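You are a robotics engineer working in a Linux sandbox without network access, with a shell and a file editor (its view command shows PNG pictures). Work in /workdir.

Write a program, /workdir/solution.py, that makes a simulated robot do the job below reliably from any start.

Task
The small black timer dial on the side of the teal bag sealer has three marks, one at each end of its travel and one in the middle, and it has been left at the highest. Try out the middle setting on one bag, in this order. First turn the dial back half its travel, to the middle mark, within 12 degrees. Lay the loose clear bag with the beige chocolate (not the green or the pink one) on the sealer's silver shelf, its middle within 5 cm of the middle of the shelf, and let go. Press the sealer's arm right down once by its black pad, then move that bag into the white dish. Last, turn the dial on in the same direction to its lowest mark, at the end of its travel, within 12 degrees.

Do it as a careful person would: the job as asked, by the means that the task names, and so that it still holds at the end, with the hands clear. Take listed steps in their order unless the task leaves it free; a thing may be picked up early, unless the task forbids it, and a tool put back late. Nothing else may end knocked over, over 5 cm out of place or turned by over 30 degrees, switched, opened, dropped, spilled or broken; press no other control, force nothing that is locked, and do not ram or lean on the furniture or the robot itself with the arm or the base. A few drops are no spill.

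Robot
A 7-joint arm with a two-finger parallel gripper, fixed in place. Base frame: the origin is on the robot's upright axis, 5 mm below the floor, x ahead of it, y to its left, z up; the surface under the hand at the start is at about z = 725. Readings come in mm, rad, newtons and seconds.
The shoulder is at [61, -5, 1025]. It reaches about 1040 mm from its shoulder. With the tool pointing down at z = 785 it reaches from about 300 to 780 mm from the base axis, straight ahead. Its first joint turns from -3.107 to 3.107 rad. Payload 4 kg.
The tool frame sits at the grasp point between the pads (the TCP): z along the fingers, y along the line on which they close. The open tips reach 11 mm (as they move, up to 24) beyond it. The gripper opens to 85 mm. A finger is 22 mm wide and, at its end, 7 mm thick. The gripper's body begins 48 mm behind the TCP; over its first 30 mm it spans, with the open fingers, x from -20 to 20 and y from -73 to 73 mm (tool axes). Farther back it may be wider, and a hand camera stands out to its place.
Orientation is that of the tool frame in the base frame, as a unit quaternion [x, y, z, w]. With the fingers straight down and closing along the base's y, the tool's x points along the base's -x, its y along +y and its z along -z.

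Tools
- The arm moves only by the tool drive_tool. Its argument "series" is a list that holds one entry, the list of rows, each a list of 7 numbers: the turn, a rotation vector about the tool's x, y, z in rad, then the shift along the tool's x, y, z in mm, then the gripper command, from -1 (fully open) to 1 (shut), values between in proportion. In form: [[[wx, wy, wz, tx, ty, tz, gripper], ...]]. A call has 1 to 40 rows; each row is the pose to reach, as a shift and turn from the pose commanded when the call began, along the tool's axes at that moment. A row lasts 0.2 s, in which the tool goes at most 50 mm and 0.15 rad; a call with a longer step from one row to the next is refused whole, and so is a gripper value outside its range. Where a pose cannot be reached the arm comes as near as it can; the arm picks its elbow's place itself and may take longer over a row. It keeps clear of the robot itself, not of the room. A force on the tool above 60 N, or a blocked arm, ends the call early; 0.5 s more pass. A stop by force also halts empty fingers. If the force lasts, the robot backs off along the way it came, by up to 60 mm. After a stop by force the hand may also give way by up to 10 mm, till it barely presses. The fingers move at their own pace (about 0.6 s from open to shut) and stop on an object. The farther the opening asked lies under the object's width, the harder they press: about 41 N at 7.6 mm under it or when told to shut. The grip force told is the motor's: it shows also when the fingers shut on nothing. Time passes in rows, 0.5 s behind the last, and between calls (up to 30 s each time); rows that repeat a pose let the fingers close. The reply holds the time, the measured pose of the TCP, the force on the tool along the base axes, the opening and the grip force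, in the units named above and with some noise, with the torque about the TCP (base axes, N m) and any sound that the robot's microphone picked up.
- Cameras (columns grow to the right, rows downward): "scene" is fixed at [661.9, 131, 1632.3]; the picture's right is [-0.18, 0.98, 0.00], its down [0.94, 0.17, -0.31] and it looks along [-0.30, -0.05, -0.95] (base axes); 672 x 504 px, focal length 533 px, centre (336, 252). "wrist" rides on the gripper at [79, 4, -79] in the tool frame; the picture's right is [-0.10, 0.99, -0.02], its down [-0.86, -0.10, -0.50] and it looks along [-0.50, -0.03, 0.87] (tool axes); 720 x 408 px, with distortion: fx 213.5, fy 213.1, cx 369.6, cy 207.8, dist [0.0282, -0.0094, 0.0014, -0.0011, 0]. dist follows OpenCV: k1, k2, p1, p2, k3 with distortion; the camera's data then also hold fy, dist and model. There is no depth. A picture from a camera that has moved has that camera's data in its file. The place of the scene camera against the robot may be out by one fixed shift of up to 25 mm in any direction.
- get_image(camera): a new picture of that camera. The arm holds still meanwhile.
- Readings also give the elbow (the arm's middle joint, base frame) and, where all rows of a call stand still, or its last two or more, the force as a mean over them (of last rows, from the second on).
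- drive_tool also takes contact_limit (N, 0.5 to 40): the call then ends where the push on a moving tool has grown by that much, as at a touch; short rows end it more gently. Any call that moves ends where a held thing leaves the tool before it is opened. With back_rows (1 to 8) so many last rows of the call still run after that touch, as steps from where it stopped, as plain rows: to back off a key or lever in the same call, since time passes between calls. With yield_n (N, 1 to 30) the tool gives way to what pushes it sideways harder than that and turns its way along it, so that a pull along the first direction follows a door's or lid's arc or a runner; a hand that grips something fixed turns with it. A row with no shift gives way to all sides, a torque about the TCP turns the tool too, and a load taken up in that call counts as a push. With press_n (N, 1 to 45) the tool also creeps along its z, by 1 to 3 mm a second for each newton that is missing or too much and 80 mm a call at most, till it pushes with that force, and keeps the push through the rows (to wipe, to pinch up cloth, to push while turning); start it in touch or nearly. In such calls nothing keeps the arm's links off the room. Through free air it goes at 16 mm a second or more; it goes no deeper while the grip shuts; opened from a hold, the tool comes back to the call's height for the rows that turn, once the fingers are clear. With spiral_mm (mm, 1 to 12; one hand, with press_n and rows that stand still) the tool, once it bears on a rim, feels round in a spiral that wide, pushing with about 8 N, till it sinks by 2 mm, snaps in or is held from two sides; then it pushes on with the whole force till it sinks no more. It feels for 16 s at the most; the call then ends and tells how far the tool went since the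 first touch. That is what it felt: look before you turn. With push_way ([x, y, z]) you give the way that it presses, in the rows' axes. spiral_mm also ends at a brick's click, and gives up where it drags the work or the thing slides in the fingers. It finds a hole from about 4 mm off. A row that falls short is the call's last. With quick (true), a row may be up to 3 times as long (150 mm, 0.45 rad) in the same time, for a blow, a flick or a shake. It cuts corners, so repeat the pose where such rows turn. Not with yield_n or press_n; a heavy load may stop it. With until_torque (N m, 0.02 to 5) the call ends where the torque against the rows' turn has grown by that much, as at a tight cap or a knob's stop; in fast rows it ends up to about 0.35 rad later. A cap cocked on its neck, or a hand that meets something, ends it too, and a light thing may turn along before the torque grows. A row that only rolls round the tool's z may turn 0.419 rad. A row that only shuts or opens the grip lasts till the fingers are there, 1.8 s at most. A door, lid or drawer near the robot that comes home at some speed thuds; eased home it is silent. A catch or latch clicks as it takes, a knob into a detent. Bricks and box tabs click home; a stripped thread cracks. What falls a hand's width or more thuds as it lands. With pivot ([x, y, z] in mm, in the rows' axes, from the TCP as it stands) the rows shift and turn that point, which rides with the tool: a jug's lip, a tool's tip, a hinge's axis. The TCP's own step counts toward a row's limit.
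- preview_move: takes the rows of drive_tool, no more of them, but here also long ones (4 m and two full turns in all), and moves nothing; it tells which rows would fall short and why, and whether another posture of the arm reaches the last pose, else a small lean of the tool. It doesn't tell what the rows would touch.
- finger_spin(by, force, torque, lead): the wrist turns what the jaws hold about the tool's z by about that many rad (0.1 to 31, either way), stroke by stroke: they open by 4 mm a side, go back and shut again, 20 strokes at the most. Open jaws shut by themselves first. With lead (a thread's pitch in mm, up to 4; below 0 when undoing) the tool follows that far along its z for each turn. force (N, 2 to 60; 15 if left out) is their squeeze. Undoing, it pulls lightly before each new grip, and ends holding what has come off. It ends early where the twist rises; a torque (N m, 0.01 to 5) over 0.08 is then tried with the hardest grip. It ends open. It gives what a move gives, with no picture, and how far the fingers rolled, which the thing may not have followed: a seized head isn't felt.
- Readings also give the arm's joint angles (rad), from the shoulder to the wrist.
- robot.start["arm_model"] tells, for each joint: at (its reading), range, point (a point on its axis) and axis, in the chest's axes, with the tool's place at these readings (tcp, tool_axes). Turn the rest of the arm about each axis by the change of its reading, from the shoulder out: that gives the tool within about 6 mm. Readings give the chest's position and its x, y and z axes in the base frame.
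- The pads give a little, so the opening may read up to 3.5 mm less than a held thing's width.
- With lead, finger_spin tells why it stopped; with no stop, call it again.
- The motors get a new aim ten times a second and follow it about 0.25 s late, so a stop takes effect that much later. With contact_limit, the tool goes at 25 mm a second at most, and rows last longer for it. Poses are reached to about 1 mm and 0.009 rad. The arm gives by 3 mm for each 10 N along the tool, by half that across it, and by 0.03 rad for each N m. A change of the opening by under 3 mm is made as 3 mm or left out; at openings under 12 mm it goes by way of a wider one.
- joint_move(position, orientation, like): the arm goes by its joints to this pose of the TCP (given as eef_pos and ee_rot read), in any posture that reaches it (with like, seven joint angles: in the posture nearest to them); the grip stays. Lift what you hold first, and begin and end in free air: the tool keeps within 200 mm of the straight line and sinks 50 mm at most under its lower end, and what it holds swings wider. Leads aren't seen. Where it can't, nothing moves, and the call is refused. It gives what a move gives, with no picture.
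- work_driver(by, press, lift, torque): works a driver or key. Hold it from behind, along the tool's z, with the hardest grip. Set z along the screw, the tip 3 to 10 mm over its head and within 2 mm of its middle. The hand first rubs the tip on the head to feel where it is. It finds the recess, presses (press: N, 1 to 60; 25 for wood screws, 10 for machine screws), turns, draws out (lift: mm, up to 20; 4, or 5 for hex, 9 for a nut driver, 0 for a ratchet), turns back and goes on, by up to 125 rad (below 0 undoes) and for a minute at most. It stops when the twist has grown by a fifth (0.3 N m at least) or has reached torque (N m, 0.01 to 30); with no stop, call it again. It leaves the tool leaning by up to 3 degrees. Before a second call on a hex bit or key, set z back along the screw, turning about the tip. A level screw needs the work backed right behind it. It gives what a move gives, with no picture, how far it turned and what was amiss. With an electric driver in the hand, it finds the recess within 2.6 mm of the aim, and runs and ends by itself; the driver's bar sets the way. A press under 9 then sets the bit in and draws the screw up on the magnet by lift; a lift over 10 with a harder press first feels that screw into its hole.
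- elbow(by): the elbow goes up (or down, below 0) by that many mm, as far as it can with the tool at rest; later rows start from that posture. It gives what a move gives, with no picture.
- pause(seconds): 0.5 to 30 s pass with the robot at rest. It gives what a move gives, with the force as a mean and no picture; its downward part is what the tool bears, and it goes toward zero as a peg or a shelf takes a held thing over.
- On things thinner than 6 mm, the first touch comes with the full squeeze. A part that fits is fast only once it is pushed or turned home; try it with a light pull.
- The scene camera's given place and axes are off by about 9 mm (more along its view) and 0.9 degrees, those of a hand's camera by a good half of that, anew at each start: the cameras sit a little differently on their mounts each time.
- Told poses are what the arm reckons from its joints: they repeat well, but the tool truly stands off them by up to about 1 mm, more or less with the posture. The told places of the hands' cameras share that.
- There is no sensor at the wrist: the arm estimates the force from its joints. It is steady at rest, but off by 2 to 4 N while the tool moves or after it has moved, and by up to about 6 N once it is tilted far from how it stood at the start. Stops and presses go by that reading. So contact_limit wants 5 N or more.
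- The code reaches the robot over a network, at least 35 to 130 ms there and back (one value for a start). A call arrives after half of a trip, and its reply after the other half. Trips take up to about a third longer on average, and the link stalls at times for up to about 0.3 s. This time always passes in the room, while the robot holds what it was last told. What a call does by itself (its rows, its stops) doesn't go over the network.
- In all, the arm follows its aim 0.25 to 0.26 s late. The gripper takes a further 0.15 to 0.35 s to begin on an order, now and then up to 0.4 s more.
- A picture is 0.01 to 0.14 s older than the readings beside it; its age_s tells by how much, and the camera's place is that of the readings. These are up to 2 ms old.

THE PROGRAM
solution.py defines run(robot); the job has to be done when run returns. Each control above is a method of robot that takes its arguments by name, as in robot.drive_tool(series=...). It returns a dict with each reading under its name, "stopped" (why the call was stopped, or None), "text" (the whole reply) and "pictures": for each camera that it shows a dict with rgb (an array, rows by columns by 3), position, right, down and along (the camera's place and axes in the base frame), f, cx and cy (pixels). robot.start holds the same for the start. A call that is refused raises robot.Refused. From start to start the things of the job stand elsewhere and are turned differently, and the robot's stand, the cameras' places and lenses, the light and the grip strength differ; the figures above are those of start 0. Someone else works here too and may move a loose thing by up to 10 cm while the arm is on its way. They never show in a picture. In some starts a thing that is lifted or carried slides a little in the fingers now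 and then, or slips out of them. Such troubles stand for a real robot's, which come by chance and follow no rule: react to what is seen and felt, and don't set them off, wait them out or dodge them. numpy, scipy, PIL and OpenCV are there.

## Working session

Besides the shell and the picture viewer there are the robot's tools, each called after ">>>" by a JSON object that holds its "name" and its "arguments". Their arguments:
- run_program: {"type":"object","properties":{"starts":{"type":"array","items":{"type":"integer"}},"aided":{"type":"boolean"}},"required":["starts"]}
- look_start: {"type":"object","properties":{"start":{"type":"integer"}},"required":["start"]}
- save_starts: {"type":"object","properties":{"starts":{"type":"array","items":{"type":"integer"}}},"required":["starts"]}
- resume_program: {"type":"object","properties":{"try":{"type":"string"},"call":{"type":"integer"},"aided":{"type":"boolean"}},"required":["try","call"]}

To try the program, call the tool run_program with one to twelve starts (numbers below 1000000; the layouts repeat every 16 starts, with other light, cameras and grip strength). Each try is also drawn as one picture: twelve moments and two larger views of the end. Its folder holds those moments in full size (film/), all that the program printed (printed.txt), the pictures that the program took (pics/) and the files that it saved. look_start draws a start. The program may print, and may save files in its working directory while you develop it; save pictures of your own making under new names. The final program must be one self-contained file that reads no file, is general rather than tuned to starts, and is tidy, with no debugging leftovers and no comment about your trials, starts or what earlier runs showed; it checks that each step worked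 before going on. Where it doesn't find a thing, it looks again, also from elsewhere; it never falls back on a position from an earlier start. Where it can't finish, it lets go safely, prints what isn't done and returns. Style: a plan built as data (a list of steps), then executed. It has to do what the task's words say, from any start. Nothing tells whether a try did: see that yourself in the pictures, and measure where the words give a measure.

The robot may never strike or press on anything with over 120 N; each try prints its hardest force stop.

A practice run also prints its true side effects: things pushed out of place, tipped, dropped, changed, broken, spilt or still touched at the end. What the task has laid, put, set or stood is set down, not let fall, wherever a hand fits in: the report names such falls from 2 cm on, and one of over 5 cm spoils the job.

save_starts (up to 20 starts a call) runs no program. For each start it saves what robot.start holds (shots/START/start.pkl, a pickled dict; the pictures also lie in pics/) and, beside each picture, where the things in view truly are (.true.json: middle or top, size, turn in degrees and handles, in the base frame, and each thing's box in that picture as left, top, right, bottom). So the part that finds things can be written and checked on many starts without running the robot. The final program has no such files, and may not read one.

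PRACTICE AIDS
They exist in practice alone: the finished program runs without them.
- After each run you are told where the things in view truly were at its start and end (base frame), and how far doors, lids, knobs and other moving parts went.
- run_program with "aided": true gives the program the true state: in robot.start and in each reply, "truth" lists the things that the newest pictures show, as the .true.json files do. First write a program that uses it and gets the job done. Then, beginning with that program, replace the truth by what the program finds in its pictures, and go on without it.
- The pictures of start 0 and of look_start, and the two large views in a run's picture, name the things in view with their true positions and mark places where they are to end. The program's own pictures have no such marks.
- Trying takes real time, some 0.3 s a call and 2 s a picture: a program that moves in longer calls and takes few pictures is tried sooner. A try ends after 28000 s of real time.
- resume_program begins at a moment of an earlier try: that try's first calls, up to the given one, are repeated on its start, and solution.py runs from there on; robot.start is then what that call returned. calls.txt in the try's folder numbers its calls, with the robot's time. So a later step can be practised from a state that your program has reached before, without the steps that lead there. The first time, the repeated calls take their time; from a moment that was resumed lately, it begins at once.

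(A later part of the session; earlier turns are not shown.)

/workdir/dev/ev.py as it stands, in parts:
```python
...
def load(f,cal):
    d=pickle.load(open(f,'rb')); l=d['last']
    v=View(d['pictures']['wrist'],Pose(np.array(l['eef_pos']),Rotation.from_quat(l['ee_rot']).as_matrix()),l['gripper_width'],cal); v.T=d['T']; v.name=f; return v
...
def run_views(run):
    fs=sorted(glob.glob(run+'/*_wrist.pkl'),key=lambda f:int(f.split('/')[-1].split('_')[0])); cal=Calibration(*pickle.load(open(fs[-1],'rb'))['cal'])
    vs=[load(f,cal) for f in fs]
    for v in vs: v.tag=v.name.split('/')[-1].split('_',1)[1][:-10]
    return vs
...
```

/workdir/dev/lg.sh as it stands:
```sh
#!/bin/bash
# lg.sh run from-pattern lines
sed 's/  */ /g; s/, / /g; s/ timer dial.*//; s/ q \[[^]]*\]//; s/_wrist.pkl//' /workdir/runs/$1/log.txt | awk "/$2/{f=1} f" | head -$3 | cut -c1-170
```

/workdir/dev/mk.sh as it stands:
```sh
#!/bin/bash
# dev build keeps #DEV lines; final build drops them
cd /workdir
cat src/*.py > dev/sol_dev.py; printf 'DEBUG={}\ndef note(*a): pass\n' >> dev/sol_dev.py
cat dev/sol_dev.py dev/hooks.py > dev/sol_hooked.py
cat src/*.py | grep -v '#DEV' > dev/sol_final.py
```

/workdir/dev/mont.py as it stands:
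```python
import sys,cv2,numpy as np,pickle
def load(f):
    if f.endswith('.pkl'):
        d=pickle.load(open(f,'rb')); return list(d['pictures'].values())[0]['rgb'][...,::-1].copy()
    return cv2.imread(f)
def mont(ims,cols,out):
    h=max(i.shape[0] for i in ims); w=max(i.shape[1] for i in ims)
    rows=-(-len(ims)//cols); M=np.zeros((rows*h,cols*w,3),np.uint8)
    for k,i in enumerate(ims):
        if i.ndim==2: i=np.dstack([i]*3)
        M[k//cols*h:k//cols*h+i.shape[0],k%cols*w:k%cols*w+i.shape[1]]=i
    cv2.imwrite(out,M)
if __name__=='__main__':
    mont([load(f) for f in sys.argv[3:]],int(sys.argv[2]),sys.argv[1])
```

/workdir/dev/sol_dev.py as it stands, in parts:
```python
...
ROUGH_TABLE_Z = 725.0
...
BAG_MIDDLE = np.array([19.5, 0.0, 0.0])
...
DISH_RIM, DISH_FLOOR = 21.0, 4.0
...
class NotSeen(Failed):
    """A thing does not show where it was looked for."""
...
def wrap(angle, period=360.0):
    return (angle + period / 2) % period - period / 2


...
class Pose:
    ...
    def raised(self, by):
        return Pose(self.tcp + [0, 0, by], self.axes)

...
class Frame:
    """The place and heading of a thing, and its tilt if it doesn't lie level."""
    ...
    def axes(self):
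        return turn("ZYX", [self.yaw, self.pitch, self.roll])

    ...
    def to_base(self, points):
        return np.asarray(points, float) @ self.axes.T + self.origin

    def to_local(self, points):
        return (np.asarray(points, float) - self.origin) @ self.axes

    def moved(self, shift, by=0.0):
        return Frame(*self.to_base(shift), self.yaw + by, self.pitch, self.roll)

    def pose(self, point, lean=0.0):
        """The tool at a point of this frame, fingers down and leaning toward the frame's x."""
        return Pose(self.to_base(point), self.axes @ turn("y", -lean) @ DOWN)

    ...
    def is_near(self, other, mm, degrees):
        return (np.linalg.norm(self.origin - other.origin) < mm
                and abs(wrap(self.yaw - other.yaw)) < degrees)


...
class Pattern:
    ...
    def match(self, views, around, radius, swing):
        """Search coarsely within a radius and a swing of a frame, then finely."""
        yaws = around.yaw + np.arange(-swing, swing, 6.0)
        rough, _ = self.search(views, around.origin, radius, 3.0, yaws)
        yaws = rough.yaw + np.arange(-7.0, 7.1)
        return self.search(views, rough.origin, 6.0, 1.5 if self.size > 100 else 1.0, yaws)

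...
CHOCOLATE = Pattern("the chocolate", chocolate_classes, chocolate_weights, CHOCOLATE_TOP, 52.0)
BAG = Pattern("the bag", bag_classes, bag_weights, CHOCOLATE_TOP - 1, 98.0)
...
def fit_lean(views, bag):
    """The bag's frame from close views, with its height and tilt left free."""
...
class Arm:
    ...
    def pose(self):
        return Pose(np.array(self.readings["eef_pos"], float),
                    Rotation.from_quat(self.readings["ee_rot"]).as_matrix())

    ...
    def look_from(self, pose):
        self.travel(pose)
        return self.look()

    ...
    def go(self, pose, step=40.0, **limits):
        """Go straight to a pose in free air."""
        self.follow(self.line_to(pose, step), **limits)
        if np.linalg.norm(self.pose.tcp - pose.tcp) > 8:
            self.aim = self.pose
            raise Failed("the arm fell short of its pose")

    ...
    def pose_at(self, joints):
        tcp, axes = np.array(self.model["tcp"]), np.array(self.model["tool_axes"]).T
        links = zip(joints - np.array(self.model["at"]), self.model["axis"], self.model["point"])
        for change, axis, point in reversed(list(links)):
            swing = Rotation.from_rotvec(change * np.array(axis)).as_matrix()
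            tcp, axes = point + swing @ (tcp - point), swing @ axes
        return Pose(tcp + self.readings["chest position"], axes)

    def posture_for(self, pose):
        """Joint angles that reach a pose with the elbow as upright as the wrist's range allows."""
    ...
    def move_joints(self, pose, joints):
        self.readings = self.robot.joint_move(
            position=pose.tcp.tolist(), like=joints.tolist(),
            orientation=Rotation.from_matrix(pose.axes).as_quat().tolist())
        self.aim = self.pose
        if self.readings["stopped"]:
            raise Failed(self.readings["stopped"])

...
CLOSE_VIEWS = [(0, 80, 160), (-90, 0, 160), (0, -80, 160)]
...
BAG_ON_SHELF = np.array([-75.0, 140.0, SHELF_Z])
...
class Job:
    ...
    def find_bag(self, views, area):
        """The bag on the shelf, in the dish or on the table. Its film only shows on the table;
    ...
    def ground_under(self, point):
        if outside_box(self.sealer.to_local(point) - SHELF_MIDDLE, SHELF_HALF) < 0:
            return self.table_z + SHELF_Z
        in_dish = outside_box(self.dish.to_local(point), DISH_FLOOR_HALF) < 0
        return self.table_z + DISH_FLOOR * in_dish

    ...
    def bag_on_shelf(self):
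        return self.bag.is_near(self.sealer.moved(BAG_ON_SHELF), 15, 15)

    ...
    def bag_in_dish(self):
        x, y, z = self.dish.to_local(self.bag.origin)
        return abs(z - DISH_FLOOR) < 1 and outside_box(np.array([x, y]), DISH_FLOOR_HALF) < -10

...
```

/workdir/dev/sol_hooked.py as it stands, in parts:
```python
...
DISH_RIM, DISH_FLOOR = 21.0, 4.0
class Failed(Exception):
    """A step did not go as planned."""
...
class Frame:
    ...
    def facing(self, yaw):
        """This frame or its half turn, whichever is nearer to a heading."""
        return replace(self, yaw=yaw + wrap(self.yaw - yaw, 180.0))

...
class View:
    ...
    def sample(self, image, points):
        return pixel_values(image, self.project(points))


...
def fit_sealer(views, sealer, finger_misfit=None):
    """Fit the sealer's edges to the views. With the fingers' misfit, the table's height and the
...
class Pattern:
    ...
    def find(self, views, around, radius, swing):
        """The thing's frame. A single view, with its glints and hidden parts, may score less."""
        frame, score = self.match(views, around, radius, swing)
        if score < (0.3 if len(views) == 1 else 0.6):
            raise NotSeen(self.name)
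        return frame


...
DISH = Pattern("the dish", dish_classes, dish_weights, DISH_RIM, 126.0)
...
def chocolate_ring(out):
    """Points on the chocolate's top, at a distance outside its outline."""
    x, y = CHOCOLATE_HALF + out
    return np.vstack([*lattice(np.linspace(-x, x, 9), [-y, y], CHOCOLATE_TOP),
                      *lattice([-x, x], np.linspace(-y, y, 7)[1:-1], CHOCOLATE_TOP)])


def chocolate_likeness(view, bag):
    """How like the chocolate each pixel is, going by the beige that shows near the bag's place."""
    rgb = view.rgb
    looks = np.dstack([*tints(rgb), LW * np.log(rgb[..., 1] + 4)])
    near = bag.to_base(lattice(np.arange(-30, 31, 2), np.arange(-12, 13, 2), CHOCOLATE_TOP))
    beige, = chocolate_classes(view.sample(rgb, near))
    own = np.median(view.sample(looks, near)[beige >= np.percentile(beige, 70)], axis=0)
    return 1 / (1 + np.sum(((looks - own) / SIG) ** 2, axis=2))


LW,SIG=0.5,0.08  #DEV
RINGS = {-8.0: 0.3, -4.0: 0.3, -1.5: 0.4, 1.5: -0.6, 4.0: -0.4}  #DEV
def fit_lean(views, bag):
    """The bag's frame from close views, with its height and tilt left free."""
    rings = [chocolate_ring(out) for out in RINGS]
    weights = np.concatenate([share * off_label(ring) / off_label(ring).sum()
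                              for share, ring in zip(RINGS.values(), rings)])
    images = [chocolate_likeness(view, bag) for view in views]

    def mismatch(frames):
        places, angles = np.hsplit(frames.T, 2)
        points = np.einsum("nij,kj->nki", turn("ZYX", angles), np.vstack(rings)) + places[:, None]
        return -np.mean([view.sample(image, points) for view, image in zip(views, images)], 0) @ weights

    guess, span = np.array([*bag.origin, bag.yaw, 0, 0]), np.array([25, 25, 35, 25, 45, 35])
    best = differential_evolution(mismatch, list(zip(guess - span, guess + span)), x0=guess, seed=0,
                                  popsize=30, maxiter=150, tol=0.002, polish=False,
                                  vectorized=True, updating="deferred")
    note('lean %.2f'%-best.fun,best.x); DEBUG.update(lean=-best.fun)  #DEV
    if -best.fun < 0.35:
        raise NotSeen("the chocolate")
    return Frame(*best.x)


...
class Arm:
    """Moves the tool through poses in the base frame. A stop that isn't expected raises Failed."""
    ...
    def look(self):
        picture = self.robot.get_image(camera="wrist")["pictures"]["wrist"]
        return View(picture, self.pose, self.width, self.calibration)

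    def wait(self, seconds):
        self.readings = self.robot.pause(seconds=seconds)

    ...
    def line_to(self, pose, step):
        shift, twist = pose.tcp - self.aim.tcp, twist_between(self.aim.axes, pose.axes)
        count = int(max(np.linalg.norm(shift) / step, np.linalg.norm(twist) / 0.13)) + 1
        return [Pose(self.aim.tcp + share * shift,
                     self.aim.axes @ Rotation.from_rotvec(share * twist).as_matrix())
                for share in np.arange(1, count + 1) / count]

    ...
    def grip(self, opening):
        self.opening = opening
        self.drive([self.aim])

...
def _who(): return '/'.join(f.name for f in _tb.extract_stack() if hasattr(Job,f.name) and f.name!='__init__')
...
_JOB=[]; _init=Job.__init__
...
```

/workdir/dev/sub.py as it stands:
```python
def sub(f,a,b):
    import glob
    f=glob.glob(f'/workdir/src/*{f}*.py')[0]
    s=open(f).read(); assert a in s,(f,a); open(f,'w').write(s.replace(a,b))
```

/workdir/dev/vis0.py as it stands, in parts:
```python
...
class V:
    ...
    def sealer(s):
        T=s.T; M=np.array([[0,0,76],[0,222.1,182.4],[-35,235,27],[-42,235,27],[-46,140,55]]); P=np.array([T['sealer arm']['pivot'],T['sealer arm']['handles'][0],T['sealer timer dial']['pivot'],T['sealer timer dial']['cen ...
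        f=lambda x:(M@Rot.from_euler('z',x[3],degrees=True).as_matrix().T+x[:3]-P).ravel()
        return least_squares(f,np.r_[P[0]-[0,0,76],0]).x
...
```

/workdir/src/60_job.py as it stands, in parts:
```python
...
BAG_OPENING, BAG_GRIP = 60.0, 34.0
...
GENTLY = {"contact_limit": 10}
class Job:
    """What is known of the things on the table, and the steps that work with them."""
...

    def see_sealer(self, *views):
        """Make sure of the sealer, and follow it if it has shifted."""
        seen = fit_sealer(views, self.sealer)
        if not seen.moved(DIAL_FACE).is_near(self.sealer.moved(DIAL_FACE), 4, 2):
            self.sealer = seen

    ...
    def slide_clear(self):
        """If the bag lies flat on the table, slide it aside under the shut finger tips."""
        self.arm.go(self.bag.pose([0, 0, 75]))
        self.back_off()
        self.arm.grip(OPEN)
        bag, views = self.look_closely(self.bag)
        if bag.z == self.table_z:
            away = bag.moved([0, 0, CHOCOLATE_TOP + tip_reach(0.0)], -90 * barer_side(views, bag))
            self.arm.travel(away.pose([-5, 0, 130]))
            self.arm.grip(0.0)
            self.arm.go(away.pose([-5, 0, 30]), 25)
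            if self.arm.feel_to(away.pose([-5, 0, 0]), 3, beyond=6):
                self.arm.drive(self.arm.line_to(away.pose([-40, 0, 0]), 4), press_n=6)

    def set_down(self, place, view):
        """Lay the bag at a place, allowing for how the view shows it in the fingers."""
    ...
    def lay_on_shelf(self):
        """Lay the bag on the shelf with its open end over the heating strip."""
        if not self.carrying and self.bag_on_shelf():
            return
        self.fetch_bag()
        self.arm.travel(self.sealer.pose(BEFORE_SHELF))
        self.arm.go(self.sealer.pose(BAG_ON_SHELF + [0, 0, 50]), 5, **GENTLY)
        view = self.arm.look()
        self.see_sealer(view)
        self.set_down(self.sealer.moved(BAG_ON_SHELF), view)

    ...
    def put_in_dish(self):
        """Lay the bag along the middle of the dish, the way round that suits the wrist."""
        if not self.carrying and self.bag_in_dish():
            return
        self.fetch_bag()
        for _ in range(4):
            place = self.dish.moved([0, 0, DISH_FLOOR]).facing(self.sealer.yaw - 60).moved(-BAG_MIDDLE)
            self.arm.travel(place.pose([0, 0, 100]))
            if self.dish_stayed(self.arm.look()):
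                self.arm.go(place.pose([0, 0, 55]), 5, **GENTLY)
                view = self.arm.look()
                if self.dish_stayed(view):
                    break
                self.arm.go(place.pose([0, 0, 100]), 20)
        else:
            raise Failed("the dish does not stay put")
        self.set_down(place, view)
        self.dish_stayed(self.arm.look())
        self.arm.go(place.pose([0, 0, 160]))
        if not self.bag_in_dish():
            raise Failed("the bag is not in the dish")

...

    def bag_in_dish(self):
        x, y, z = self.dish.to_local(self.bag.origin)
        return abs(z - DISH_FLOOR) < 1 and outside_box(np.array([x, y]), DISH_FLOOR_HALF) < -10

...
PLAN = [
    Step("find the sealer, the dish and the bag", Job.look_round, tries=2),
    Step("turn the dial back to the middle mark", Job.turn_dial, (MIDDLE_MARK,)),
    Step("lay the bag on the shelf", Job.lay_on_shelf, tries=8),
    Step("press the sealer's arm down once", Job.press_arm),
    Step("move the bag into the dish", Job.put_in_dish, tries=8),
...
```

```bash
cd /workdir; sed 's/  */ /g; s/, / /g; s/ timer dial.*//; s/ F \[[^]]*\]//' runs/013_start2/log.txt | tail -24 | cut -c1-170; dev/lg.sh 013_start0 09_surv 26; python3 -c "
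import pickle;m=pickle.load(open('shots/0/start.pkl','rb'))['arm_model'];print(m['range'])"
```

```text
 the bag 0.54 (526.6 209.6 733.3 13.7) off [-0.9 0.4] -12
look_closely joint t 73.3 [518.7 286.0 872.5] w 85.3 0.0 q [ 0.6 0.7 -0. 1.4 0. 1. 2.6] bag [541.0 214.0 747.0] 19.0 28
PIC 10_look_closely_wrist.pkl bag [541.0 214.0 747.0] 19.0 28
look_closely joint t 75.4 [434.1 200.8 873.2] w 85.3 0.2 q [ 0.5 0.5 -0. 1.8 0. 0.8 2.7] bag [541.0 214.0 747.0] 19.0 28
PIC 11_look_closely_wrist.pkl bag [541.0 214.0 747.0] 19.0 28
look_closely joint t 76.9 [528.4 126.6 872.6] w 85.3 0.1 q [ 0.2 0.6 -0.1 1.6 0. 0.9 2.9] bag [541.0 214.0 747.0] 19.0 28
PIC 12_look_closely_wrist.pkl bag [541.0 214.0 747.0] 19.0 28
 lean 0.70 [526.5 208.5 735. 19.8 -27.9 -5. ]
fetch_bag joint t 81.5 [478.0 203.6 867.7] w 85.3 0.0 q [ 0.6 0.4 -0. 2.2 1.2 0.2 1.7] bag [541.0 214.0 747.0] 19.0 28
PIC 13_pick_up_wrist.pkl bag [541.0 214.0 747.0] 19.0 28
pick_up drive t 83.0 [478.0 203.6 867.7] w 59.8 0.0 q [ 0.6 0.4 -0. 2.2 1.2 0.2 1.7] bag [541.0 214.0 747.0] 19.0 28
straddle_bag drive t 84.8 [498.4 203.9 787.3] w 59.8 0.1 q [ 1.1 0.8 0.8 2.2 1.1 -0.3 1.7] bag [541.0 214.0 747.0] 19.0 28
straddle_bag drive t 86.8 [511.9 206.1 762.1] w 59.8 0.0 q [ 1.1 0.9 0.8 2.2 1. -0.4 1.7] bag [541.0 214.0 747.0] 19.0 28
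 touch -0.0
PIC 14_straddle_bag_wrist.pkl bag [541.0 214.0 747.0] 19.0 28
straddle_bag drive t 89.5 [519.5 207.0 747.9] w 60.5 0.9 q [ 1.1 0.9 0.8 2.2 1. -0.4 1.8] bag [540.0 213.0 747.0] 20.0 29
 touch -4.1
pick_up drive t 90.3 [519.6 207.1 747.9] w 60.5 0.9 q [ 1.1 0.9 0.8 2.2 1. -0.4 1.8] bag [540.0 213.0 747.0] 20.0 29
pick_up drive t 92.6 [519.5 206.4 751.2] w 40.8 17.3 q [ 1.1 0.9 0.8 2.2 1. -0.4 1.8] bag [541.0 213.0 747.0] 18.0 28
pick_up drive t 93.8 [519.8 207.4 759.7] w 40.5 16.1 q [ 1.1 0.9 0.8 2.2 1. -0.4 1.8] bag [541.0 214.0 755.0] 18.0 29
fetch_bag drive t 96.3 [519.3 207.2 816.6] w 40.5 15.4 q [ 0.9 0.9 0.9 1.6 2.4 -1. 0.5] bag [536.0 213.0 802.0] 16.0 4
back_off pause t 97.5 [519.3 207.4 817.7] w 40.5 16.0 q [ 0.9 0.9 0.9 1.6 2.4 -1. 0.5] bag [536.0 213.0 803.0] 16.0 4
back_off drive t 99.5 [519.3 208.0 878.0] w 40.5 16.2 q [ 1. 0.8 0.9 1.6 2.5 -1.1 0.4] bag [536.0 213.0 863.0] 16.0 4
back_off drive t 101.2 [478.6 208.1 972.5] w 40.5 15.7 q [ 1.1 0.6 1. 1.6 2.6 -1.3 0.3] bag [496.0 214.0 958.0] 16.0 4
PIC 09_survey bag [476.0 177.0 743.0] -4.0 15
 fit 0.88 n 275 (687.8 -88.5 724.8 -6.8)
 the dish 0.87 (377.5 140.0 724.8 -90.0) off [ -52.5 -120. ] -90
 the chocolate 0.22 (577.9 65.7 779.8 -96.8) off [-41.3 0.1] -90
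 the chocolate 0.44 (462.5 179.0 728.8 -167.0) off [-39. 85.] -77
 the bag 0.66 (490.0 174.0 724.8 -179.0) off [ 60. -86.] -179
 outline 0.04
 outline 0.04
look_closely joint t 63.9 [499.7 253.4 885.1] F [0.2 -0.6 -0.6] w 85.3 0.0 bag [476.0 177.0 743.0] -4.0 15
PIC 10_look_closely bag [476.0 177.0 743.0] -4.0 15
look_closely joint t 65.7 [400.3 184.9 885.4] F [0.3 0.7 -0.4] w 85.3 0.0 bag [476.0 177.0 743.0] -4.0 15
PIC 11_look_closely bag [476.0 177.0 743.0] -4.0 15
look_closely joint t 67.3 [481.0 94.2 885.2] F [1.2 -1.6 -0.5] w 85.3 0.0 bag [476.0 177.0 743.0] -4.0 15
PIC 12_look_closely bag [476.0 177.0 743.0] -4.0 15
 lean 0.37 [ 490.1 177.6 740.3 -181.7 -6.3 -0.9]
fetch_bag joint t 77.5 [485.5 175.8 881.5] F [0.5 -0.3 -2.1] w 85.3 0.1 bag [476.0 177.0 743.0] -4.0 15
PIC 13_pick_up bag [476.0 177.0 743.0] -4.0 15
pick_up drive t 78.7 [485.5 175.8 881.5] F [0.6 -0.3 -2.3] w 60.5 0.0 bag [476.0 177.0 743.0] -4.0 15
straddle_bag drive t 80.0 [496.0 175.7 798.4] F [1.2 -0.3 1.6] w 60.5 0.1 bag [476.0 177.0 743.0] -4.0 15
straddle_bag drive t 82.2 [493.9 176.2 771.2] F [0.2 -0.8 1.2] w 60.5 0.0 bag [476.0 177.0 743.0] -4.0 15
 touch 0.3
PIC 14_straddle_bag bag [476.0 177.0 743.0] -4.0 15
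straddle_bag drive t 84.6 [492.0 176.7 752.7] F [-0.7 0.3 1.0] w 60.5 0.1 bag [476.0 177.0 743.0] -4.0 15
 touch -6.3
pick_up drive t 85.3 [491.6 176.7 754.2] F [0.0 0.5 0.2] w 60.5 0.0 bag [476.0 177.0 743.0] -4.0 15
pick_up drive t 87.2 [491.5 176.7 755.4] F [-0.5 -1.5 2.8] w 40.0 23.1 bag [474.0 178.0 743.0] -2.0 16
[[-3.05433, 3.05433], [-2.19911, 2.19911], [-3.05433, 3.05433], [0.03491, 2.53073], [-3.05433, 3.05433], [-2.04204, 2.04204], [-3.05433, 3.05433]]
```

```bash
cd /workdir/dev; python3 - <<'E'
from sub import sub
sub('arm','''    def travel(self, pose):
        """Go to a pose by the joints. A shoulder that leans backward is first set upright."""
        base, shoulder, *_, roll = self.readings["joint angles"]
        if shoulder < -0.1:
            upright = np.array([base, 0, base - np.radians(self.pose.bearing), 1.45, 0, 1.69, roll])
            self.move_joints(self.pose_at(upright), upright)
        self.move_joints(pose, self.posture_for(pose))
''','''    def straighten(self):
        """High above the table, bring the joints step by step to an upright posture."""
        self.go(self.aim.raised(max(ROUGH_TABLE_Z + CLEAR_HEIGHT - self.aim.tcp[2], 0)))
        joints, bearing = np.array(self.readings["joint angles"]), np.radians(self.pose.bearing)
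        upright = np.array([joints[0], 0, joints[0] - bearing, 1.45, 0, 1.69, joints[6]])
        for posture in np.linspace(joints, upright, int(np.abs(upright - joints).max()) + 2)[1:]:
            self.move_joints(self.pose_at(posture), posture)

    def travel(self, pose):
        """Go to a pose by the joints. A backward shoulder or a flipped wrist is set right first."""
        _, shoulder, _, _, forearm, _, _ = self.readings["joint angles"]
        if shoulder < -0.1 or abs(forearm) > 1.6:
            self.straighten()
        self.move_joints(pose, self.posture_for(pose))
''')
sub('head','''ROUGH_TABLE_Z = 725.0
''','''ROUGH_TABLE_Z = 725.0
CLEAR_HEIGHT = 260.0
''')
sub('job','ROUGH_TABLE_Z) + 260 -','ROUGH_TABLE_Z) + CLEAR_HEIGHT -')
sub('dish','''def right_way_round(views, bag):
''','''def either_way_round(bag):
    return bag, bag.moved(2 * BAG_MIDDLE, 180.0)


def right_way_round(views, bag):
''')
sub('dish','max(bag, bag.moved(2 * BAG_MIDDLE, 180.0), key=outline)','max(either_way_round(bag), key=outline)')
sub('dish','''"""The bag's frame from close views, with its height and tilt left free."""''','''"""The bag's frame from close views, with its height and tilt left free, and its score."""''')
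sub('dish','''    if -best.fun < 0.35:
        raise NotSeen("the chocolate")
    return Frame(*best.x)
''','''    return Frame(*best.x), -best.fun
''')
sub('job','''        try:
            return self.look_closely(self.find_bag(views, area))[0]
        except NotSeen:
            around = Frame(self.bag.x, self.bag.y, self.table_z + DISH_RIM, self.bag.yaw)
            matches = [pattern.match(views, around, 120, 90) for pattern in (CHOCOLATE, BAG)]
            return self.look_closely(max(matches, key=lambda match: match[1])[0])[0]

    def look_closely(self, bag):
        """How a bag near this level frame lies, and the close views that show it."""
        x, y, _ = self.sealer.to_local(bag.origin)
        spot = self.sealer.moved([min(x, BAG_ON_SHELF[0]), y, 0])
        views = [self.arm.look_from(spot.pose(point)) for point in CLOSE_VIEWS]
        seen = fit_lean(views, bag)
        ground = self.ground_under(seen.origin)
        return seen if seen.z > ground + 4 else Frame(seen.x, seen.y, ground, seen.yaw), views
''','''        try:
            rough = self.find_bag(views, area)
        except NotSeen:
            around = Frame(self.bag.x, self.bag.y, self.table_z + DISH_RIM, self.bag.yaw)
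            rough, _ = max((pattern.match(views, around, 120, 90) for pattern in (CHOCOLATE, BAG)),
                           key=itemgetter(1))
        return self.how_bag_lies(self.close_views(rough), rough)

    def close_views(self, bag):
        x, y, _ = self.sealer.to_local(bag.origin)
        spot = self.sealer.moved([min(x, BAG_ON_SHELF[0]), y, 0])
        return [self.arm.look_from(spot.pose(point)) for point in CLOSE_VIEWS]

    def how_bag_lies(self, views, rough):
        """The bag's frame: level if the chocolate rests on the ground, or else with its tilt."""
        bag, score = max((fit_lean(views, guess) for guess in either_way_round(rough)),
                         key=lambda fit: fit[1] - abs(wrap(fit[0].yaw - self.bag.yaw)) / 3000)
        if score < 0.42:
            raise NotSeen("the chocolate")
        ground = self.ground_under(bag.origin)
        return bag if bag.z > ground + 4 else Frame(bag.x, bag.y, ground, bag.yaw)
''')
sub('job','''        bag, views = self.look_closely(self.bag)
''','''        views = self.close_views(self.bag)
        bag = self.how_bag_lies(views, self.bag)
''')
sub('head','from typing','from operator import itemgetter\nfrom typing')
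sub('job','''        if not self.carrying and self.bag_on_shelf():
            return
''','''        if self.bag_laid and self.bag.is_near(self.sealer.moved(BAG_ON_SHELF), 15, 15):
            return
''')
sub('job','''    def bag_on_shelf(self):
        return self.bag.is_near(self.sealer.moved(BAG_ON_SHELF), 15, 15)

''','')
sub('job','''        if not self.carrying and self.bag_in_dish():''','''        if self.bag_laid and self.bag_in_dish():''')
sub('job','''    # Looking
''','''    @property
    def bag_laid(self):
        return not self.carrying and not self.fallen

    # Looking
''')
E
cd ..; dev/mk.sh; cat > dev/t15.py <<'E'
from ev import *
import sol_dev
from multiprocessing import Pool
CASES=[]
for run in [r for p in sys.argv[1:] for r in sorted(glob.glob(f'runs/{p}*'))]:
    vs=run_views(run); k=0
    while k<len(vs)-2:
        if vs[k].tag in('look_closely','close_views'): CASES.append((run[5:]+':%d'%k,vs[k:k+3])); k+=2
        k+=1
def one(a):
    sol_dev.LW,sol_dev.SIG=a; R=[]
    for n,vs in CASES:
        b=vs[-1].T['filled almond bag']; tilt=b['tilt']; yaw=b['yaw']+90+180*(tilt>90); tilt=min(tilt,180-tilt)
        t=Frame(*(np.array(b['centre'])-[0,0,14]),yaw).moved(-BAG_MIDDLE).moved([3,3,0],5)
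        (f,s),(f2,s2)=[fit_lean(vs,g) for g in either_way_round(t)]
        R.append((s,s-s2,np.degrees(np.arccos(f.axes[2,2]))-tilt,f.to_base(BAG_MIDDLE+[0,0,4])[2]-b['centre'][2]))
    R=np.array(R)
    return f"{a} score min {R[:,0].min():.2f} margin min {R[:,1].min():.2f} mean {R[:,1].mean():.2f} tilt rms {np.sqrt((R[:,2]**2).mean()):.1f} max {abs(R[:,2]).max():.1f} z mean {R[:,3].mean():.1f} max {abs(R[:,3]).max():.1f}"
if __name__=='__main__':
    cv2.setNumThreads(1); print(len(CASES))
    for s in Pool(4).map(one,[(l,s) for l in (.3,.5,.8) for s in (.06,.1,.15,.22)]): print(s)
E
OMP_NUM_THREADS=1 OPENBLAS_NUM_THREADS=1 python3 dev/t15.py 013
```

```text
16
(0.3, 0.06) score min 0.49 margin min 0.16 mean 0.26 tilt rms 2.5 max 5.3 z mean 0.5 max 1.4
(0.3, 0.1) score min 0.38 margin min 0.03 mean 0.17 tilt rms 5.0 max 14.3 z mean 1.9 max 13.5
(0.3, 0.15) score min 0.33 margin min -0.04 mean 0.09 tilt rms 6.3 max 14.0 z mean 2.6 max 18.5
(0.3, 0.22) score min 0.22 margin min -0.09 mean 0.03 tilt rms 8.7 max 27.3 z mean 3.3 max 17.6
(0.5, 0.06) score min 0.55 margin min 0.16 mean 0.28 tilt rms 1.8 max 3.6 z mean 0.3 max 1.2
(0.5, 0.1) score min 0.48 margin min 0.14 mean 0.23 tilt rms 2.4 max 4.8 z mean 0.8 max 1.5
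(0.5, 0.15) score min 0.37 margin min 0.06 mean 0.15 tilt rms 4.0 max 7.5 z mean 2.0 max 13.5
(0.5, 0.22) score min 0.26 margin min -0.06 mean 0.06 tilt rms 8.5 max 21.6 z mean 6.2 max 19.3
(0.8, 0.06) score min 0.57 margin min 0.16 mean 0.30 tilt rms 1.2 max 2.0 z mean 0.0 max 1.1
(0.8, 0.1) score min 0.57 margin min 0.16 mean 0.28 tilt rms 1.8 max 3.0 z mean 0.5 max 1.2
(0.8, 0.15) score min 0.46 margin min 0.12 mean 0.21 tilt rms 2.5 max 4.4 z mean 0.9 max 1.8
(0.8, 0.22) score min 0.30 margin min 0.06 mean 0.13 tilt rms 3.9 max 7.4 z mean 2.7 max 14.5
```

```bash
cd /workdir; sed -i 's/for l in (.3,.5,.8) for s in (.06,.1,.15,.22)/for l in (.8,1,1.4) for s in (.04,.06,.08,.1)/' dev/t15.py; OMP_NUM_THREADS=1 OPENBLAS_NUM_THREADS=1 python3 dev/t15.py 013
```

```text
16
(0.8, 0.04) score min 0.52 margin min 0.13 mean 0.28 tilt rms 1.5 max 4.2 z mean -0.3 max 1.7
(0.8, 0.06) score min 0.57 margin min 0.16 mean 0.30 tilt rms 1.2 max 2.0 z mean 0.0 max 1.1
(0.8, 0.08) score min 0.58 margin min 0.16 mean 0.29 tilt rms 1.6 max 2.7 z mean 0.3 max 0.9
(0.8, 0.1) score min 0.57 margin min 0.16 mean 0.28 tilt rms 1.8 max 3.0 z mean 0.5 max 1.2
(1, 0.04) score min 0.50 margin min 0.11 mean 0.26 tilt rms 1.6 max 3.7 z mean -0.4 max 1.5
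(1, 0.06) score min 0.56 margin min 0.15 mean 0.30 tilt rms 1.6 max 3.7 z mean -0.1 max 0.8
(1, 0.08) score min 0.58 margin min 0.16 mean 0.29 tilt rms 1.4 max 2.7 z mean 0.1 max 0.8
(1, 0.1) score min 0.57 margin min 0.16 mean 0.29 tilt rms 1.4 max 2.5 z mean 0.3 max 1.1
(1.4, 0.04) score min 0.39 margin min 0.09 mean 0.22 tilt rms 7.0 max 26.3 z mean -0.4 max 3.3
(1.4, 0.06) score min 0.53 margin min 0.13 mean 0.27 tilt rms 1.6 max 3.2 z mean -0.2 max 1.0
(1.4, 0.08) score min 0.56 margin min 0.14 mean 0.29 tilt rms 1.7 max 3.7 z mean -0.0 max 1.2
(1.4, 0.1) score min 0.56 margin min 0.15 mean 0.29 tilt rms 1.7 max 3.7 z mean 0.2 max 1.7
```

```bash
cd /workdir/dev; python3 - <<'E'
from sub import sub
sub('dish','LW * np.log','np.log')
sub('dish','/ SIG)','/ 0.08)')
sub('dish','''LW,SIG=0.5,0.08  #DEV
RINGS = {-8.0: 0.3, -4.0: 0.3, -1.5: 0.4, 1.5: -0.6, 4.0: -0.4}  #DEV
''','')
sub('dish','''    rings = [chocolate_ring(out) for out in RINGS]
''','''    rings = [chocolate_ring(out) for out in (-8.0, -4.0, -1.5, 1.5, 4.0)]
''')
sub('dish','zip(RINGS.values(), rings)','zip((0.3, 0.3, 0.4, -0.6, -0.4), rings)')
sub('dish','''        return -np.mean([view.sample(image, points) for view, image in zip(views, images)], 0) @ weights
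''','''        likeness = [view.sample(image, points) for view, image in zip(views, images)]
        return -np.mean(likeness, axis=0) @ weights
''')
s=open('../src/60_job.py').read()
a=s.index('        for _ in range(4):\n            place = self.dish'); b=s.index('    def bag_in_dish')
s=s[:a]+'''        floor = self.dish.moved([0, 0, DISH_FLOOR]).facing(self.sealer.yaw - 60)
        place = floor.moved(-BAG_MIDDLE)
        self.arm.travel(place.pose([0, 0, 100]))
        self.arm.go(place.pose([0, 0, 65]), 20)
        view = self.arm.look()
        self.see_dish(view)
        self.set_down(place, view)
        self.see_dish(self.arm.look())
        self.arm.go(place.pose([0, 0, 160]))

'''+s[b:]
open('../src/60_job.py','w').write(s)
sub('job','''    def see_sealer(self, *views):
        """Make sure of the sealer, and follow it if it has shifted."""
        seen = fit_sealer(views, self.sealer)
''','''    def see_dish(self, view):
        if not DISH.find([view], self.dish, 120, 90).is_near(self.dish, 12, 10):
            raise Failed("the dish is not where it was expected")

    def see_sealer(self, view):
        """Make sure of the sealer, and follow it if it has shifted."""
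        seen = fit_sealer([view], self.sealer)
''')
sub('job','''        self.arm.go(self.sealer.pose(BAG_ON_SHELF + [0, 0, 50]), 5, **GENTLY)
''','''        self.arm.go(self.sealer.pose(BAG_ON_SHELF + [-40, 0, 47]), 20)
        self.arm.go(self.sealer.pose(BAG_ON_SHELF + [0, 0, 45]), 5, **GENTLY)
''')
sub('job','''        if bag.z == self.table_z:
''','''        self.fallen = not bag.level
        if bag.z == self.table_z:
''')
E
cd ..; dev/mk.sh; cat > dev/droptest2.py <<'E'

# ---- development only: the whole job with deliberate drops
_run2=run
def run(robot):
    rng=np.random.default_rng(int(robot.start['pictures']['wrist']['rgb'].sum())); left=[NDROP]
    fb=Job.find_fallen_bag
    def find_fallen_bag(self,views,area):
        n=_N[0]-3
        try: v=fb(self,views,area)
        except NotSeen: print(' pic',n,'notseen'); raise
        b=_T['filled almond bag']
        print(' pic',n,'z%.0f t%s/%.0f'%(b['centre'][2]-4-self.table_z,b['tilt'],np.degrees(np.arccos(min(1,v.axes[2,2])))),*np.int32(np.round(v.to_base(BAG_MIDDLE+[0,0,4])-b['centre'])))
        return v
    Job.find_fallen_bag=find_fallen_bag
    def wrapm(f):
        def g(self,pose,*a,**k):
            who=_who().split('/')[-1]
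            if left[0] and self.opening==BAG_GRIP and self.gripping and who in('fetch_bag','lay_on_shelf','put_in_dish') and rng.random()<(.4 if _JOB[0].pressed else .25*(left[0]>NDROP//2)):
                left[0]-=1; L=self.line_to(pose,5); f(self,L[rng.integers(len(L))],*a,**k)
                flip=rng.random()<.6; print('drop',who,'flip'*flip)
                if flip: self.grip(0); self.wait(1)
                self.grip(46); self.grip(BAG_GRIP); raise Failed('-')
            return f(self,pose,*a,**k)
        return g
    Arm.go=wrapm(Arm.go); Arm.travel=wrapm(Arm.travel)
    PLAN[:]=[replace(p,words=p.words[:7]) for p in PLAN]
    _run2(robot)
NDROP=6
E
cat dev/sol_hooked.py dev/droptest2.py > solution.py
```

```text
(no output)
```

>>> {"name": "run_program", "arguments": {"starts": [2,3,7,8], "aided": true}}

```text
start 2: the program ran to its end; ended at 344 s after 232 calls; force stops 0; side effects: none; picture: runs/014_start2/film.png
truly, at the start (base frame, mm): sealer timer dial middle [670.0, 322.0, 738.0], turned to 50.0 degrees (shut -50.0, open 50.0); filled almond bag middle [485.0, 381.0, 716.0], turned 59.0 degrees; sealer shelf top [671.0, 227.0, 766.0], turned -86.0 degrees; sealer arm middle [717.0, 230.0, 840.0], turned to -20.0 degrees (shut -20.0, open 0.0); white dish top [436.0, 221.0, 715.0], turned -82.0 degrees; white serving dish middle [436.0, 221.0, 722.0], turned -82.0 degrees
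truly, at the end (base frame, mm): sealer timer dial middle [670.0, 322.0, 738.0], turned to -47.4 degrees (shut -50.0, open 50.0); filled almond bag middle [435.0, 226.0, 720.0], turned -80.0 degrees; sealer shelf top [672.0, 227.0, 766.0], turned -86.0 degrees; sealer arm middle [718.0, 230.0, 840.0], turned to -20.0 degrees (shut -20.0, open 0.0); white dish top [439.0, 234.0, 715.0], turned -76.0 degrees; white serving dish middle [439.0, 234.0, 722.0], turned -76.0 degrees; print key middle [575.0, 490.0, 754.0], slid to -0.0 (shut 0.0, open 3.0); clear key middle [608.0, 479.0, 754.0], slid to -0.0 (shut 0.0, open 3.0); cake key middle [640.0, 481.0, 754.0], slid to -0.0 (shut 0.0, open 3.0); pouch key middle [605.0, 514.0, 754.0], slid to -0.0 (shut 0.0, open 3.0); stick key middle [637.0, 516.0, 754.0], slid to -0.0 (shut 0.0, open 3.0); bag sealer middle [674.0, 217.0, 757.0], turned -86.0 degrees; tin key middle [603.0, 549.0, 754.0], slid to -0.0 (shut 0.0, open 3.0); filled matcha bag middle [379.0, 512.0, 716.0], turned -104.0 degrees; bar key middle [635.0, 551.0, 754.0], slid to -0.0 (shut 0.0, open 3.0); cash box lid middle [438.0, -42.0, 798.0], turned to -0.0 degrees (shut 0.0, open 110.0)
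truly, parts that move: sealer timer dial turns from -50 (shut) to 50 (open) degrees: 50 at the start, -47.4 to 50 on the way, -47.4 at the end; sealer arm turns from -20 (shut) to 0 (open) degrees: -20 at the start, -20 to -0.5 on the way, -20 at the end; cash box key turns from 90 (shut) to 0 (open) degrees: 0 at the start, 0 to 0 on the way, 0 at the end; cash box lid turns from 0 (shut) to 110 (open) degrees: -0 at the start, -0 to -0 on the way, -0 at the end; print key slides from 0 (shut) to 3 (open) mm: -0 at the start, -0 to -0 on the way, -0 at the end; clear key slides from 0 (shut) to 3 (open) mm: -0 at the start, -0 to -0 on the way, -0 at the end; pouch key slides from 0 (shut) to 3 (open) mm: -0 at the start, -0 to -0 on the way, -0 at the end; cake key slides from 0 (shut) to 3 (open) mm: -0 at the start, -0 to -0 on the way, -0 at the end
drop lay_on_shelf 
While trying to lay the: -
 pic 11 z26 t24/23 1 0 0
drop put_in_dish flip
While trying to move th: -
 pic 28 z28 t25/26 1 0 0
While trying to move th: the fingers missed the bag
 pic 36 z28 t26/26 1 0 0
All steps are done.
t 344.2 cpu 17 Fmax 21

start 3: the program ran to its end; ended at 371 s after 231 calls; force stops 0; side effects: open bag is still touched; picture: runs/014_start3/film.png
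truly, at the start (base frame, mm): sealer timer dial middle [621.0, 270.0, 751.0], turned to 50.0 degrees (shut -50.0, open 50.0); filled almond bag middle [313.0, 348.0, 728.0], turned 1.0 degrees; sealer shelf top [626.0, 175.0, 779.0], turned -85.0 degrees; sealer arm middle [671.0, 179.0, 852.0], turned to -20.0 degrees (shut -20.0, open 0.0); white dish top [319.0, 196.0, 728.0], turned -88.0 degrees; print key middle [521.0, 434.0, 766.0], slid to -0.0 (shut 0.0, open 3.0); clear key middle [554.0, 424.0, 766.0], slid to -0.0 (shut 0.0, open 3.0); cake key middle [586.0, 427.0, 766.0], slid to -0.0 (shut 0.0, open 3.0); pouch key middle [551.0, 459.0, 766.0], slid to -0.0 (shut 0.0, open 3.0); stick key middle [583.0, 462.0, 766.0], slid to -0.0 (shut 0.0, open 3.0); bag sealer middle [628.0, 165.0, 770.0], turned -85.0 degrees; white serving dish middle [319.0, 196.0, 735.0], turned -88.0 degrees; tin key middle [548.0, 494.0, 766.0], slid to -0.0 (shut 0.0, open 3.0); bar key middle [580.0, 497.0, 766.0], slid to -0.0 (shut 0.0, open 3.0); cash box lid middle [424.0, -60.0, 810.0], turned to -0.0 degrees (shut 0.0, open 110.0); till middle [601.0, 504.0, 768.0], turned -85.0 degrees
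truly, at the end (base frame, mm): sealer timer dial middle [621.0, 270.0, 751.0], turned to 0.7 degrees (shut -50.0, open 50.0); filled almond bag middle [734.0, 244.0, 1260.0], turned -72.0 degrees; sealer shelf top [626.0, 175.0, 779.0], turned -85.0 degrees; sealer arm middle [672.0, 179.0, 852.0], turned to -20.0 degrees (shut -20.0, open 0.0); white dish top [319.0, 196.0, 728.0], turned -88.0 degrees
truly, parts that move: sealer timer dial turns from -50 (shut) to 50 (open) degrees: 50 at the start, 0.7 to 50 on the way, 0.7 at the end; sealer arm turns from -20 (shut) to 0 (open) degrees: -20 at the start, -20 to -0.5 on the way, -20 at the end; print key slides from 0 (shut) to 3 (open) mm: -0 at the start, -0 to -0 on the way, -0 at the end; clear key slides from 0 (shut) to 3 (open) mm: -0 at the start, -0 to -0 on the way, -0 at the end; cake key slides from 0 (shut) to 3 (open) mm: -0 at the start, -0 to -0 on the way, -0 at the end; pouch key slides from 0 (shut) to 3 (open) mm: -0 at the start, -0 to -0 on the way, -0 at the end; stick key slides from 0 (shut) to 3 (open) mm: -0 at the start, -0 to -0 on the way, -0 at the end; tin key slides from 0 (shut) to 3 (open) mm: -0 at the start, -0 to -0 on the way, -0 at the end
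drop fetch_bag flip
While trying to lay the: -
 pic 11 z0 t0/0 1 1 0
drop fetch_bag 
While trying to move th: -
 pic 24 z30 t31/32 1 0 -1
drop fetch_bag flip
While trying to move th: -
 pic 32 z29 t31/26 3 0 -4
drop fetch_bag 
While trying to move th: -
 pic 40 z26 t27/29 1 0 0
While trying to move th: it found no way there; nothing moved
While trying to move th: it found no way there; nothing moved
While trying to move th: it found no way there; nothing moved
While trying to move th: it found no way there; nothing moved
While trying to move th: it found no way there; nothing moved
Not done: move th; turn th; check t
While trying to let go safely: it found no way there; nothing moved
t 371.1 cpu 16 Fmax 32

start 7: the program ran to its end; ended at 223 s after 159 calls; force stops 0; side effects: none; picture: runs/014_start7/film.png
truly, at the start (base frame, mm): sealer timer dial middle [669.0, 260.0, 744.0], turned to 50.0 degrees (shut -50.0, open 50.0); filled almond bag middle [309.0, 361.0, 722.0], turned -124.0 degrees; sealer shelf top [668.0, 165.0, 772.0], turned -88.0 degrees; sealer arm middle [714.0, 166.0, 846.0], turned to -20.0 degrees (shut -20.0, open 0.0); white dish top [439.0, 178.0, 721.0], turned -134.0 degrees; cash box lid middle [461.0, -92.0, 804.0], turned to -0.0 degrees (shut 0.0, open 110.0); cash box key middle [397.0, -88.0, 803.0], turned to 0.0 degrees (shut 90.0, open 0.0); white serving dish middle [439.0, 178.0, 728.0], turned -134.0 degrees; cash box middle [463.0, -92.0, 752.0], turned -96.0 degrees
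truly, at the end (base frame, mm): sealer timer dial middle [669.0, 260.0, 744.0], turned to -48.1 degrees (shut -50.0, open 50.0); filled almond bag middle [438.0, 175.0, 726.0], turned -134.0 degrees; sealer shelf top [668.0, 165.0, 772.0], turned -88.0 degrees; sealer arm middle [714.0, 166.0, 846.0], turned to -20.0 degrees (shut -20.0, open 0.0); white dish top [439.0, 178.0, 721.0], turned -134.0 degrees; print key middle [579.0, 430.0, 760.0], slid to -0.0 (shut 0.0, open 3.0); clear key middle [611.0, 418.0, 760.0], slid to -0.0 (shut 0.0, open 3.0); white serving dish middle [439.0, 178.0, 728.0], turned -134.0 degrees; pouch key middle [610.0, 453.0, 760.0], slid to -0.0 (shut 0.0, open 3.0); cake key middle [643.0, 420.0, 760.0], slid to -0.0 (shut 0.0, open 3.0); stick key middle [642.0, 455.0, 760.0], slid to -0.0 (shut 0.0, open 3.0); tin key middle [609.0, 488.0, 760.0], slid to -0.0 (shut 0.0, open 3.0); filled matcha bag middle [380.0, 472.0, 722.0], turned -74.0 degrees; bar key middle [641.0, 490.0, 760.0], slid to -0.0 (shut 0.0, open 3.0); till middle [663.0, 495.0, 761.0], turned -88.0 degrees; bag sealer middle [670.0, 155.0, 763.0], turned -88.0 degrees
truly, parts that move: sealer timer dial turns from -50 (shut) to 50 (open) degrees: 50 at the start, -48.1 to 50 on the way, -48.1 at the end; sealer arm turns from -20 (shut) to 0 (open) degrees: -20 at the start, -20 to -0.5 on the way, -20 at the end; cash box lid turns from 0 (shut) to 110 (open) degrees: -0 at the start, -0 to -0 on the way, -0 at the end; cash box key turns from 90 (shut) to 0 (open) degrees: 0 at the start, 0 to 0 on the way, 0 at the end; print key slides from 0 (shut) to 3 (open) mm: -0 at the start, -0 to -0 on the way, -0 at the end; clear key slides from 0 (shut) to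 3 (open) mm: -0 at the start, -0 to -0 on the way, -0 at the end; pouch key slides from 0 (shut) to 3 (open) mm: -0 at the start, -0 to -0 on the way, -0 at the end; tin key slides from 0 (shut) to 3 (open) mm: -0 at the start, -0 to -0 on the way, -0 at the end
drop lay_on_shelf flip
While trying to lay the: -
 pic 11 z-0 t0/0 0 1 0
All steps are done.
t 223.3 cpu 10 Fmax 26

start 8: the program ran to its end; ended at 334 s after 242 calls; force stops 0; side effects: open bag was dropped, not set down; filled almond bag was let fall 7 cm into its place; picture: runs/014_start8/film.png
truly, at the start (base frame, mm): sealer timer dial middle [630.0, 323.0, 753.0], turned to 50.0 degrees (shut -50.0, open 50.0); filled almond bag middle [441.0, 368.0, 730.0], turned -66.0 degrees; sealer shelf top [636.0, 228.0, 781.0], turned -84.0 degrees; sealer arm middle [681.0, 232.0, 855.0], turned to -20.0 degrees (shut -20.0, open 0.0); white dish top [403.0, 201.0, 730.0], turned 68.0 degrees; print key middle [530.0, 487.0, 768.0], slid to -0.0 (shut 0.0, open 3.0); clear key middle [563.0, 477.0, 768.0], slid to -0.0 (shut 0.0, open 3.0); pouch key middle [560.0, 512.0, 768.0], slid to -0.0 (shut 0.0, open 3.0); white serving dish middle [403.0, 201.0, 737.0], turned 68.0 degrees; cake key middle [595.0, 481.0, 768.0], slid to -0.0 (shut 0.0, open 3.0); stick key middle [591.0, 515.0, 768.0], slid to -0.0 (shut 0.0, open 3.0); tin key middle [556.0, 547.0, 768.0], slid to -0.0 (shut 0.0, open 3.0); filled matcha bag middle [323.0, 521.0, 730.0], turned -80.0 degrees; bar key middle [588.0, 550.0, 768.0], slid to -0.0 (shut 0.0, open 3.0); till middle [609.0, 557.0, 770.0], turned -84.0 degrees; bag sealer middle [638.0, 218.0, 772.0], turned -84.0 degrees
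truly, at the end (base frame, mm): sealer timer dial middle [631.0, 323.0, 753.0], turned to -48.2 degrees (shut -50.0, open 50.0); filled almond bag middle [404.0, 167.0, 734.0], turned -114.0 degrees; sealer shelf top [636.0, 228.0, 781.0], turned -84.0 degrees; sealer arm middle [682.0, 232.0, 855.0], turned to -20.0 degrees (shut -20.0, open 0.0); white dish top [403.0, 199.0, 730.0], turned 68.0 degrees; white serving dish middle [403.0, 199.0, 737.0], turned 68.0 degrees; print key middle [530.0, 487.0, 768.0], slid to -0.0 (shut 0.0, open 3.0); clear key middle [563.0, 477.0, 768.0], slid to -0.0 (shut 0.0, open 3.0); cake key middle [595.0, 481.0, 768.0], slid to -0.0 (shut 0.0, open 3.0); pouch key middle [560.0, 512.0, 768.0], slid to -0.0 (shut 0.0, open 3.0); bag sealer middle [638.0, 219.0, 772.0], turned -84.0 degrees; stick key middle [591.0, 515.0, 768.0], slid to -0.0 (shut 0.0, open 3.0); tin key middle [556.0, 547.0, 768.0], slid to -0.0 (shut 0.0, open 3.0); bar key middle [588.0, 550.0, 768.0], slid to -0.0 (shut 0.0, open 3.0); till middle [609.0, 557.0, 770.0], turned -84.0 degrees; cash box lid middle [445.0, -41.0, 812.0], turned to -0.0 degrees (shut 0.0, open 110.0)
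truly, parts that move: sealer timer dial turns from -50 (shut) to 50 (open) degrees: 50 at the start, -48.2 to 50 on the way, -48.2 at the end; sealer arm turns from -20 (shut) to 0 (open) degrees: -20 at the start, -20 to -0.5 on the way, -20 at the end; print key slides from 0 (shut) to 3 (open) mm: -0 at the start, -0 to -0 on the way, -0 at the end; clear key slides from 0 (shut) to 3 (open) mm: -0 at the start, -0 to -0 on the way, -0 at the end; pouch key slides from 0 (shut) to 3 (open) mm: -0 at the start, -0 to -0 on the way, -0 at the end; cake key slides from 0 (shut) to 3 (open) mm: -0 at the start, -0 to -0 on the way, -0 at the end; stick key slides from 0 (shut) to 3 (open) mm: -0 at the start, -0 to -0 on the way, -0 at the end; tin key slides from 0 (shut) to 3 (open) mm: -0 at the start, -0 to -0 on the way, -0 at the end
drop fetch_bag 
While trying to move th: -
 pic 16 z55 t0/0 -1 0 0
drop fetch_bag flip
While trying to move th: -
 pic 24 z55 t0/0 -1 0 0
drop put_in_dish flip
While trying to move th: -
 pic 32 z4 t0/0 -1 0 0
While trying to move th: there was no room for the fingers
All steps are done.
t 333.7 cpu 17 Fmax 26
```

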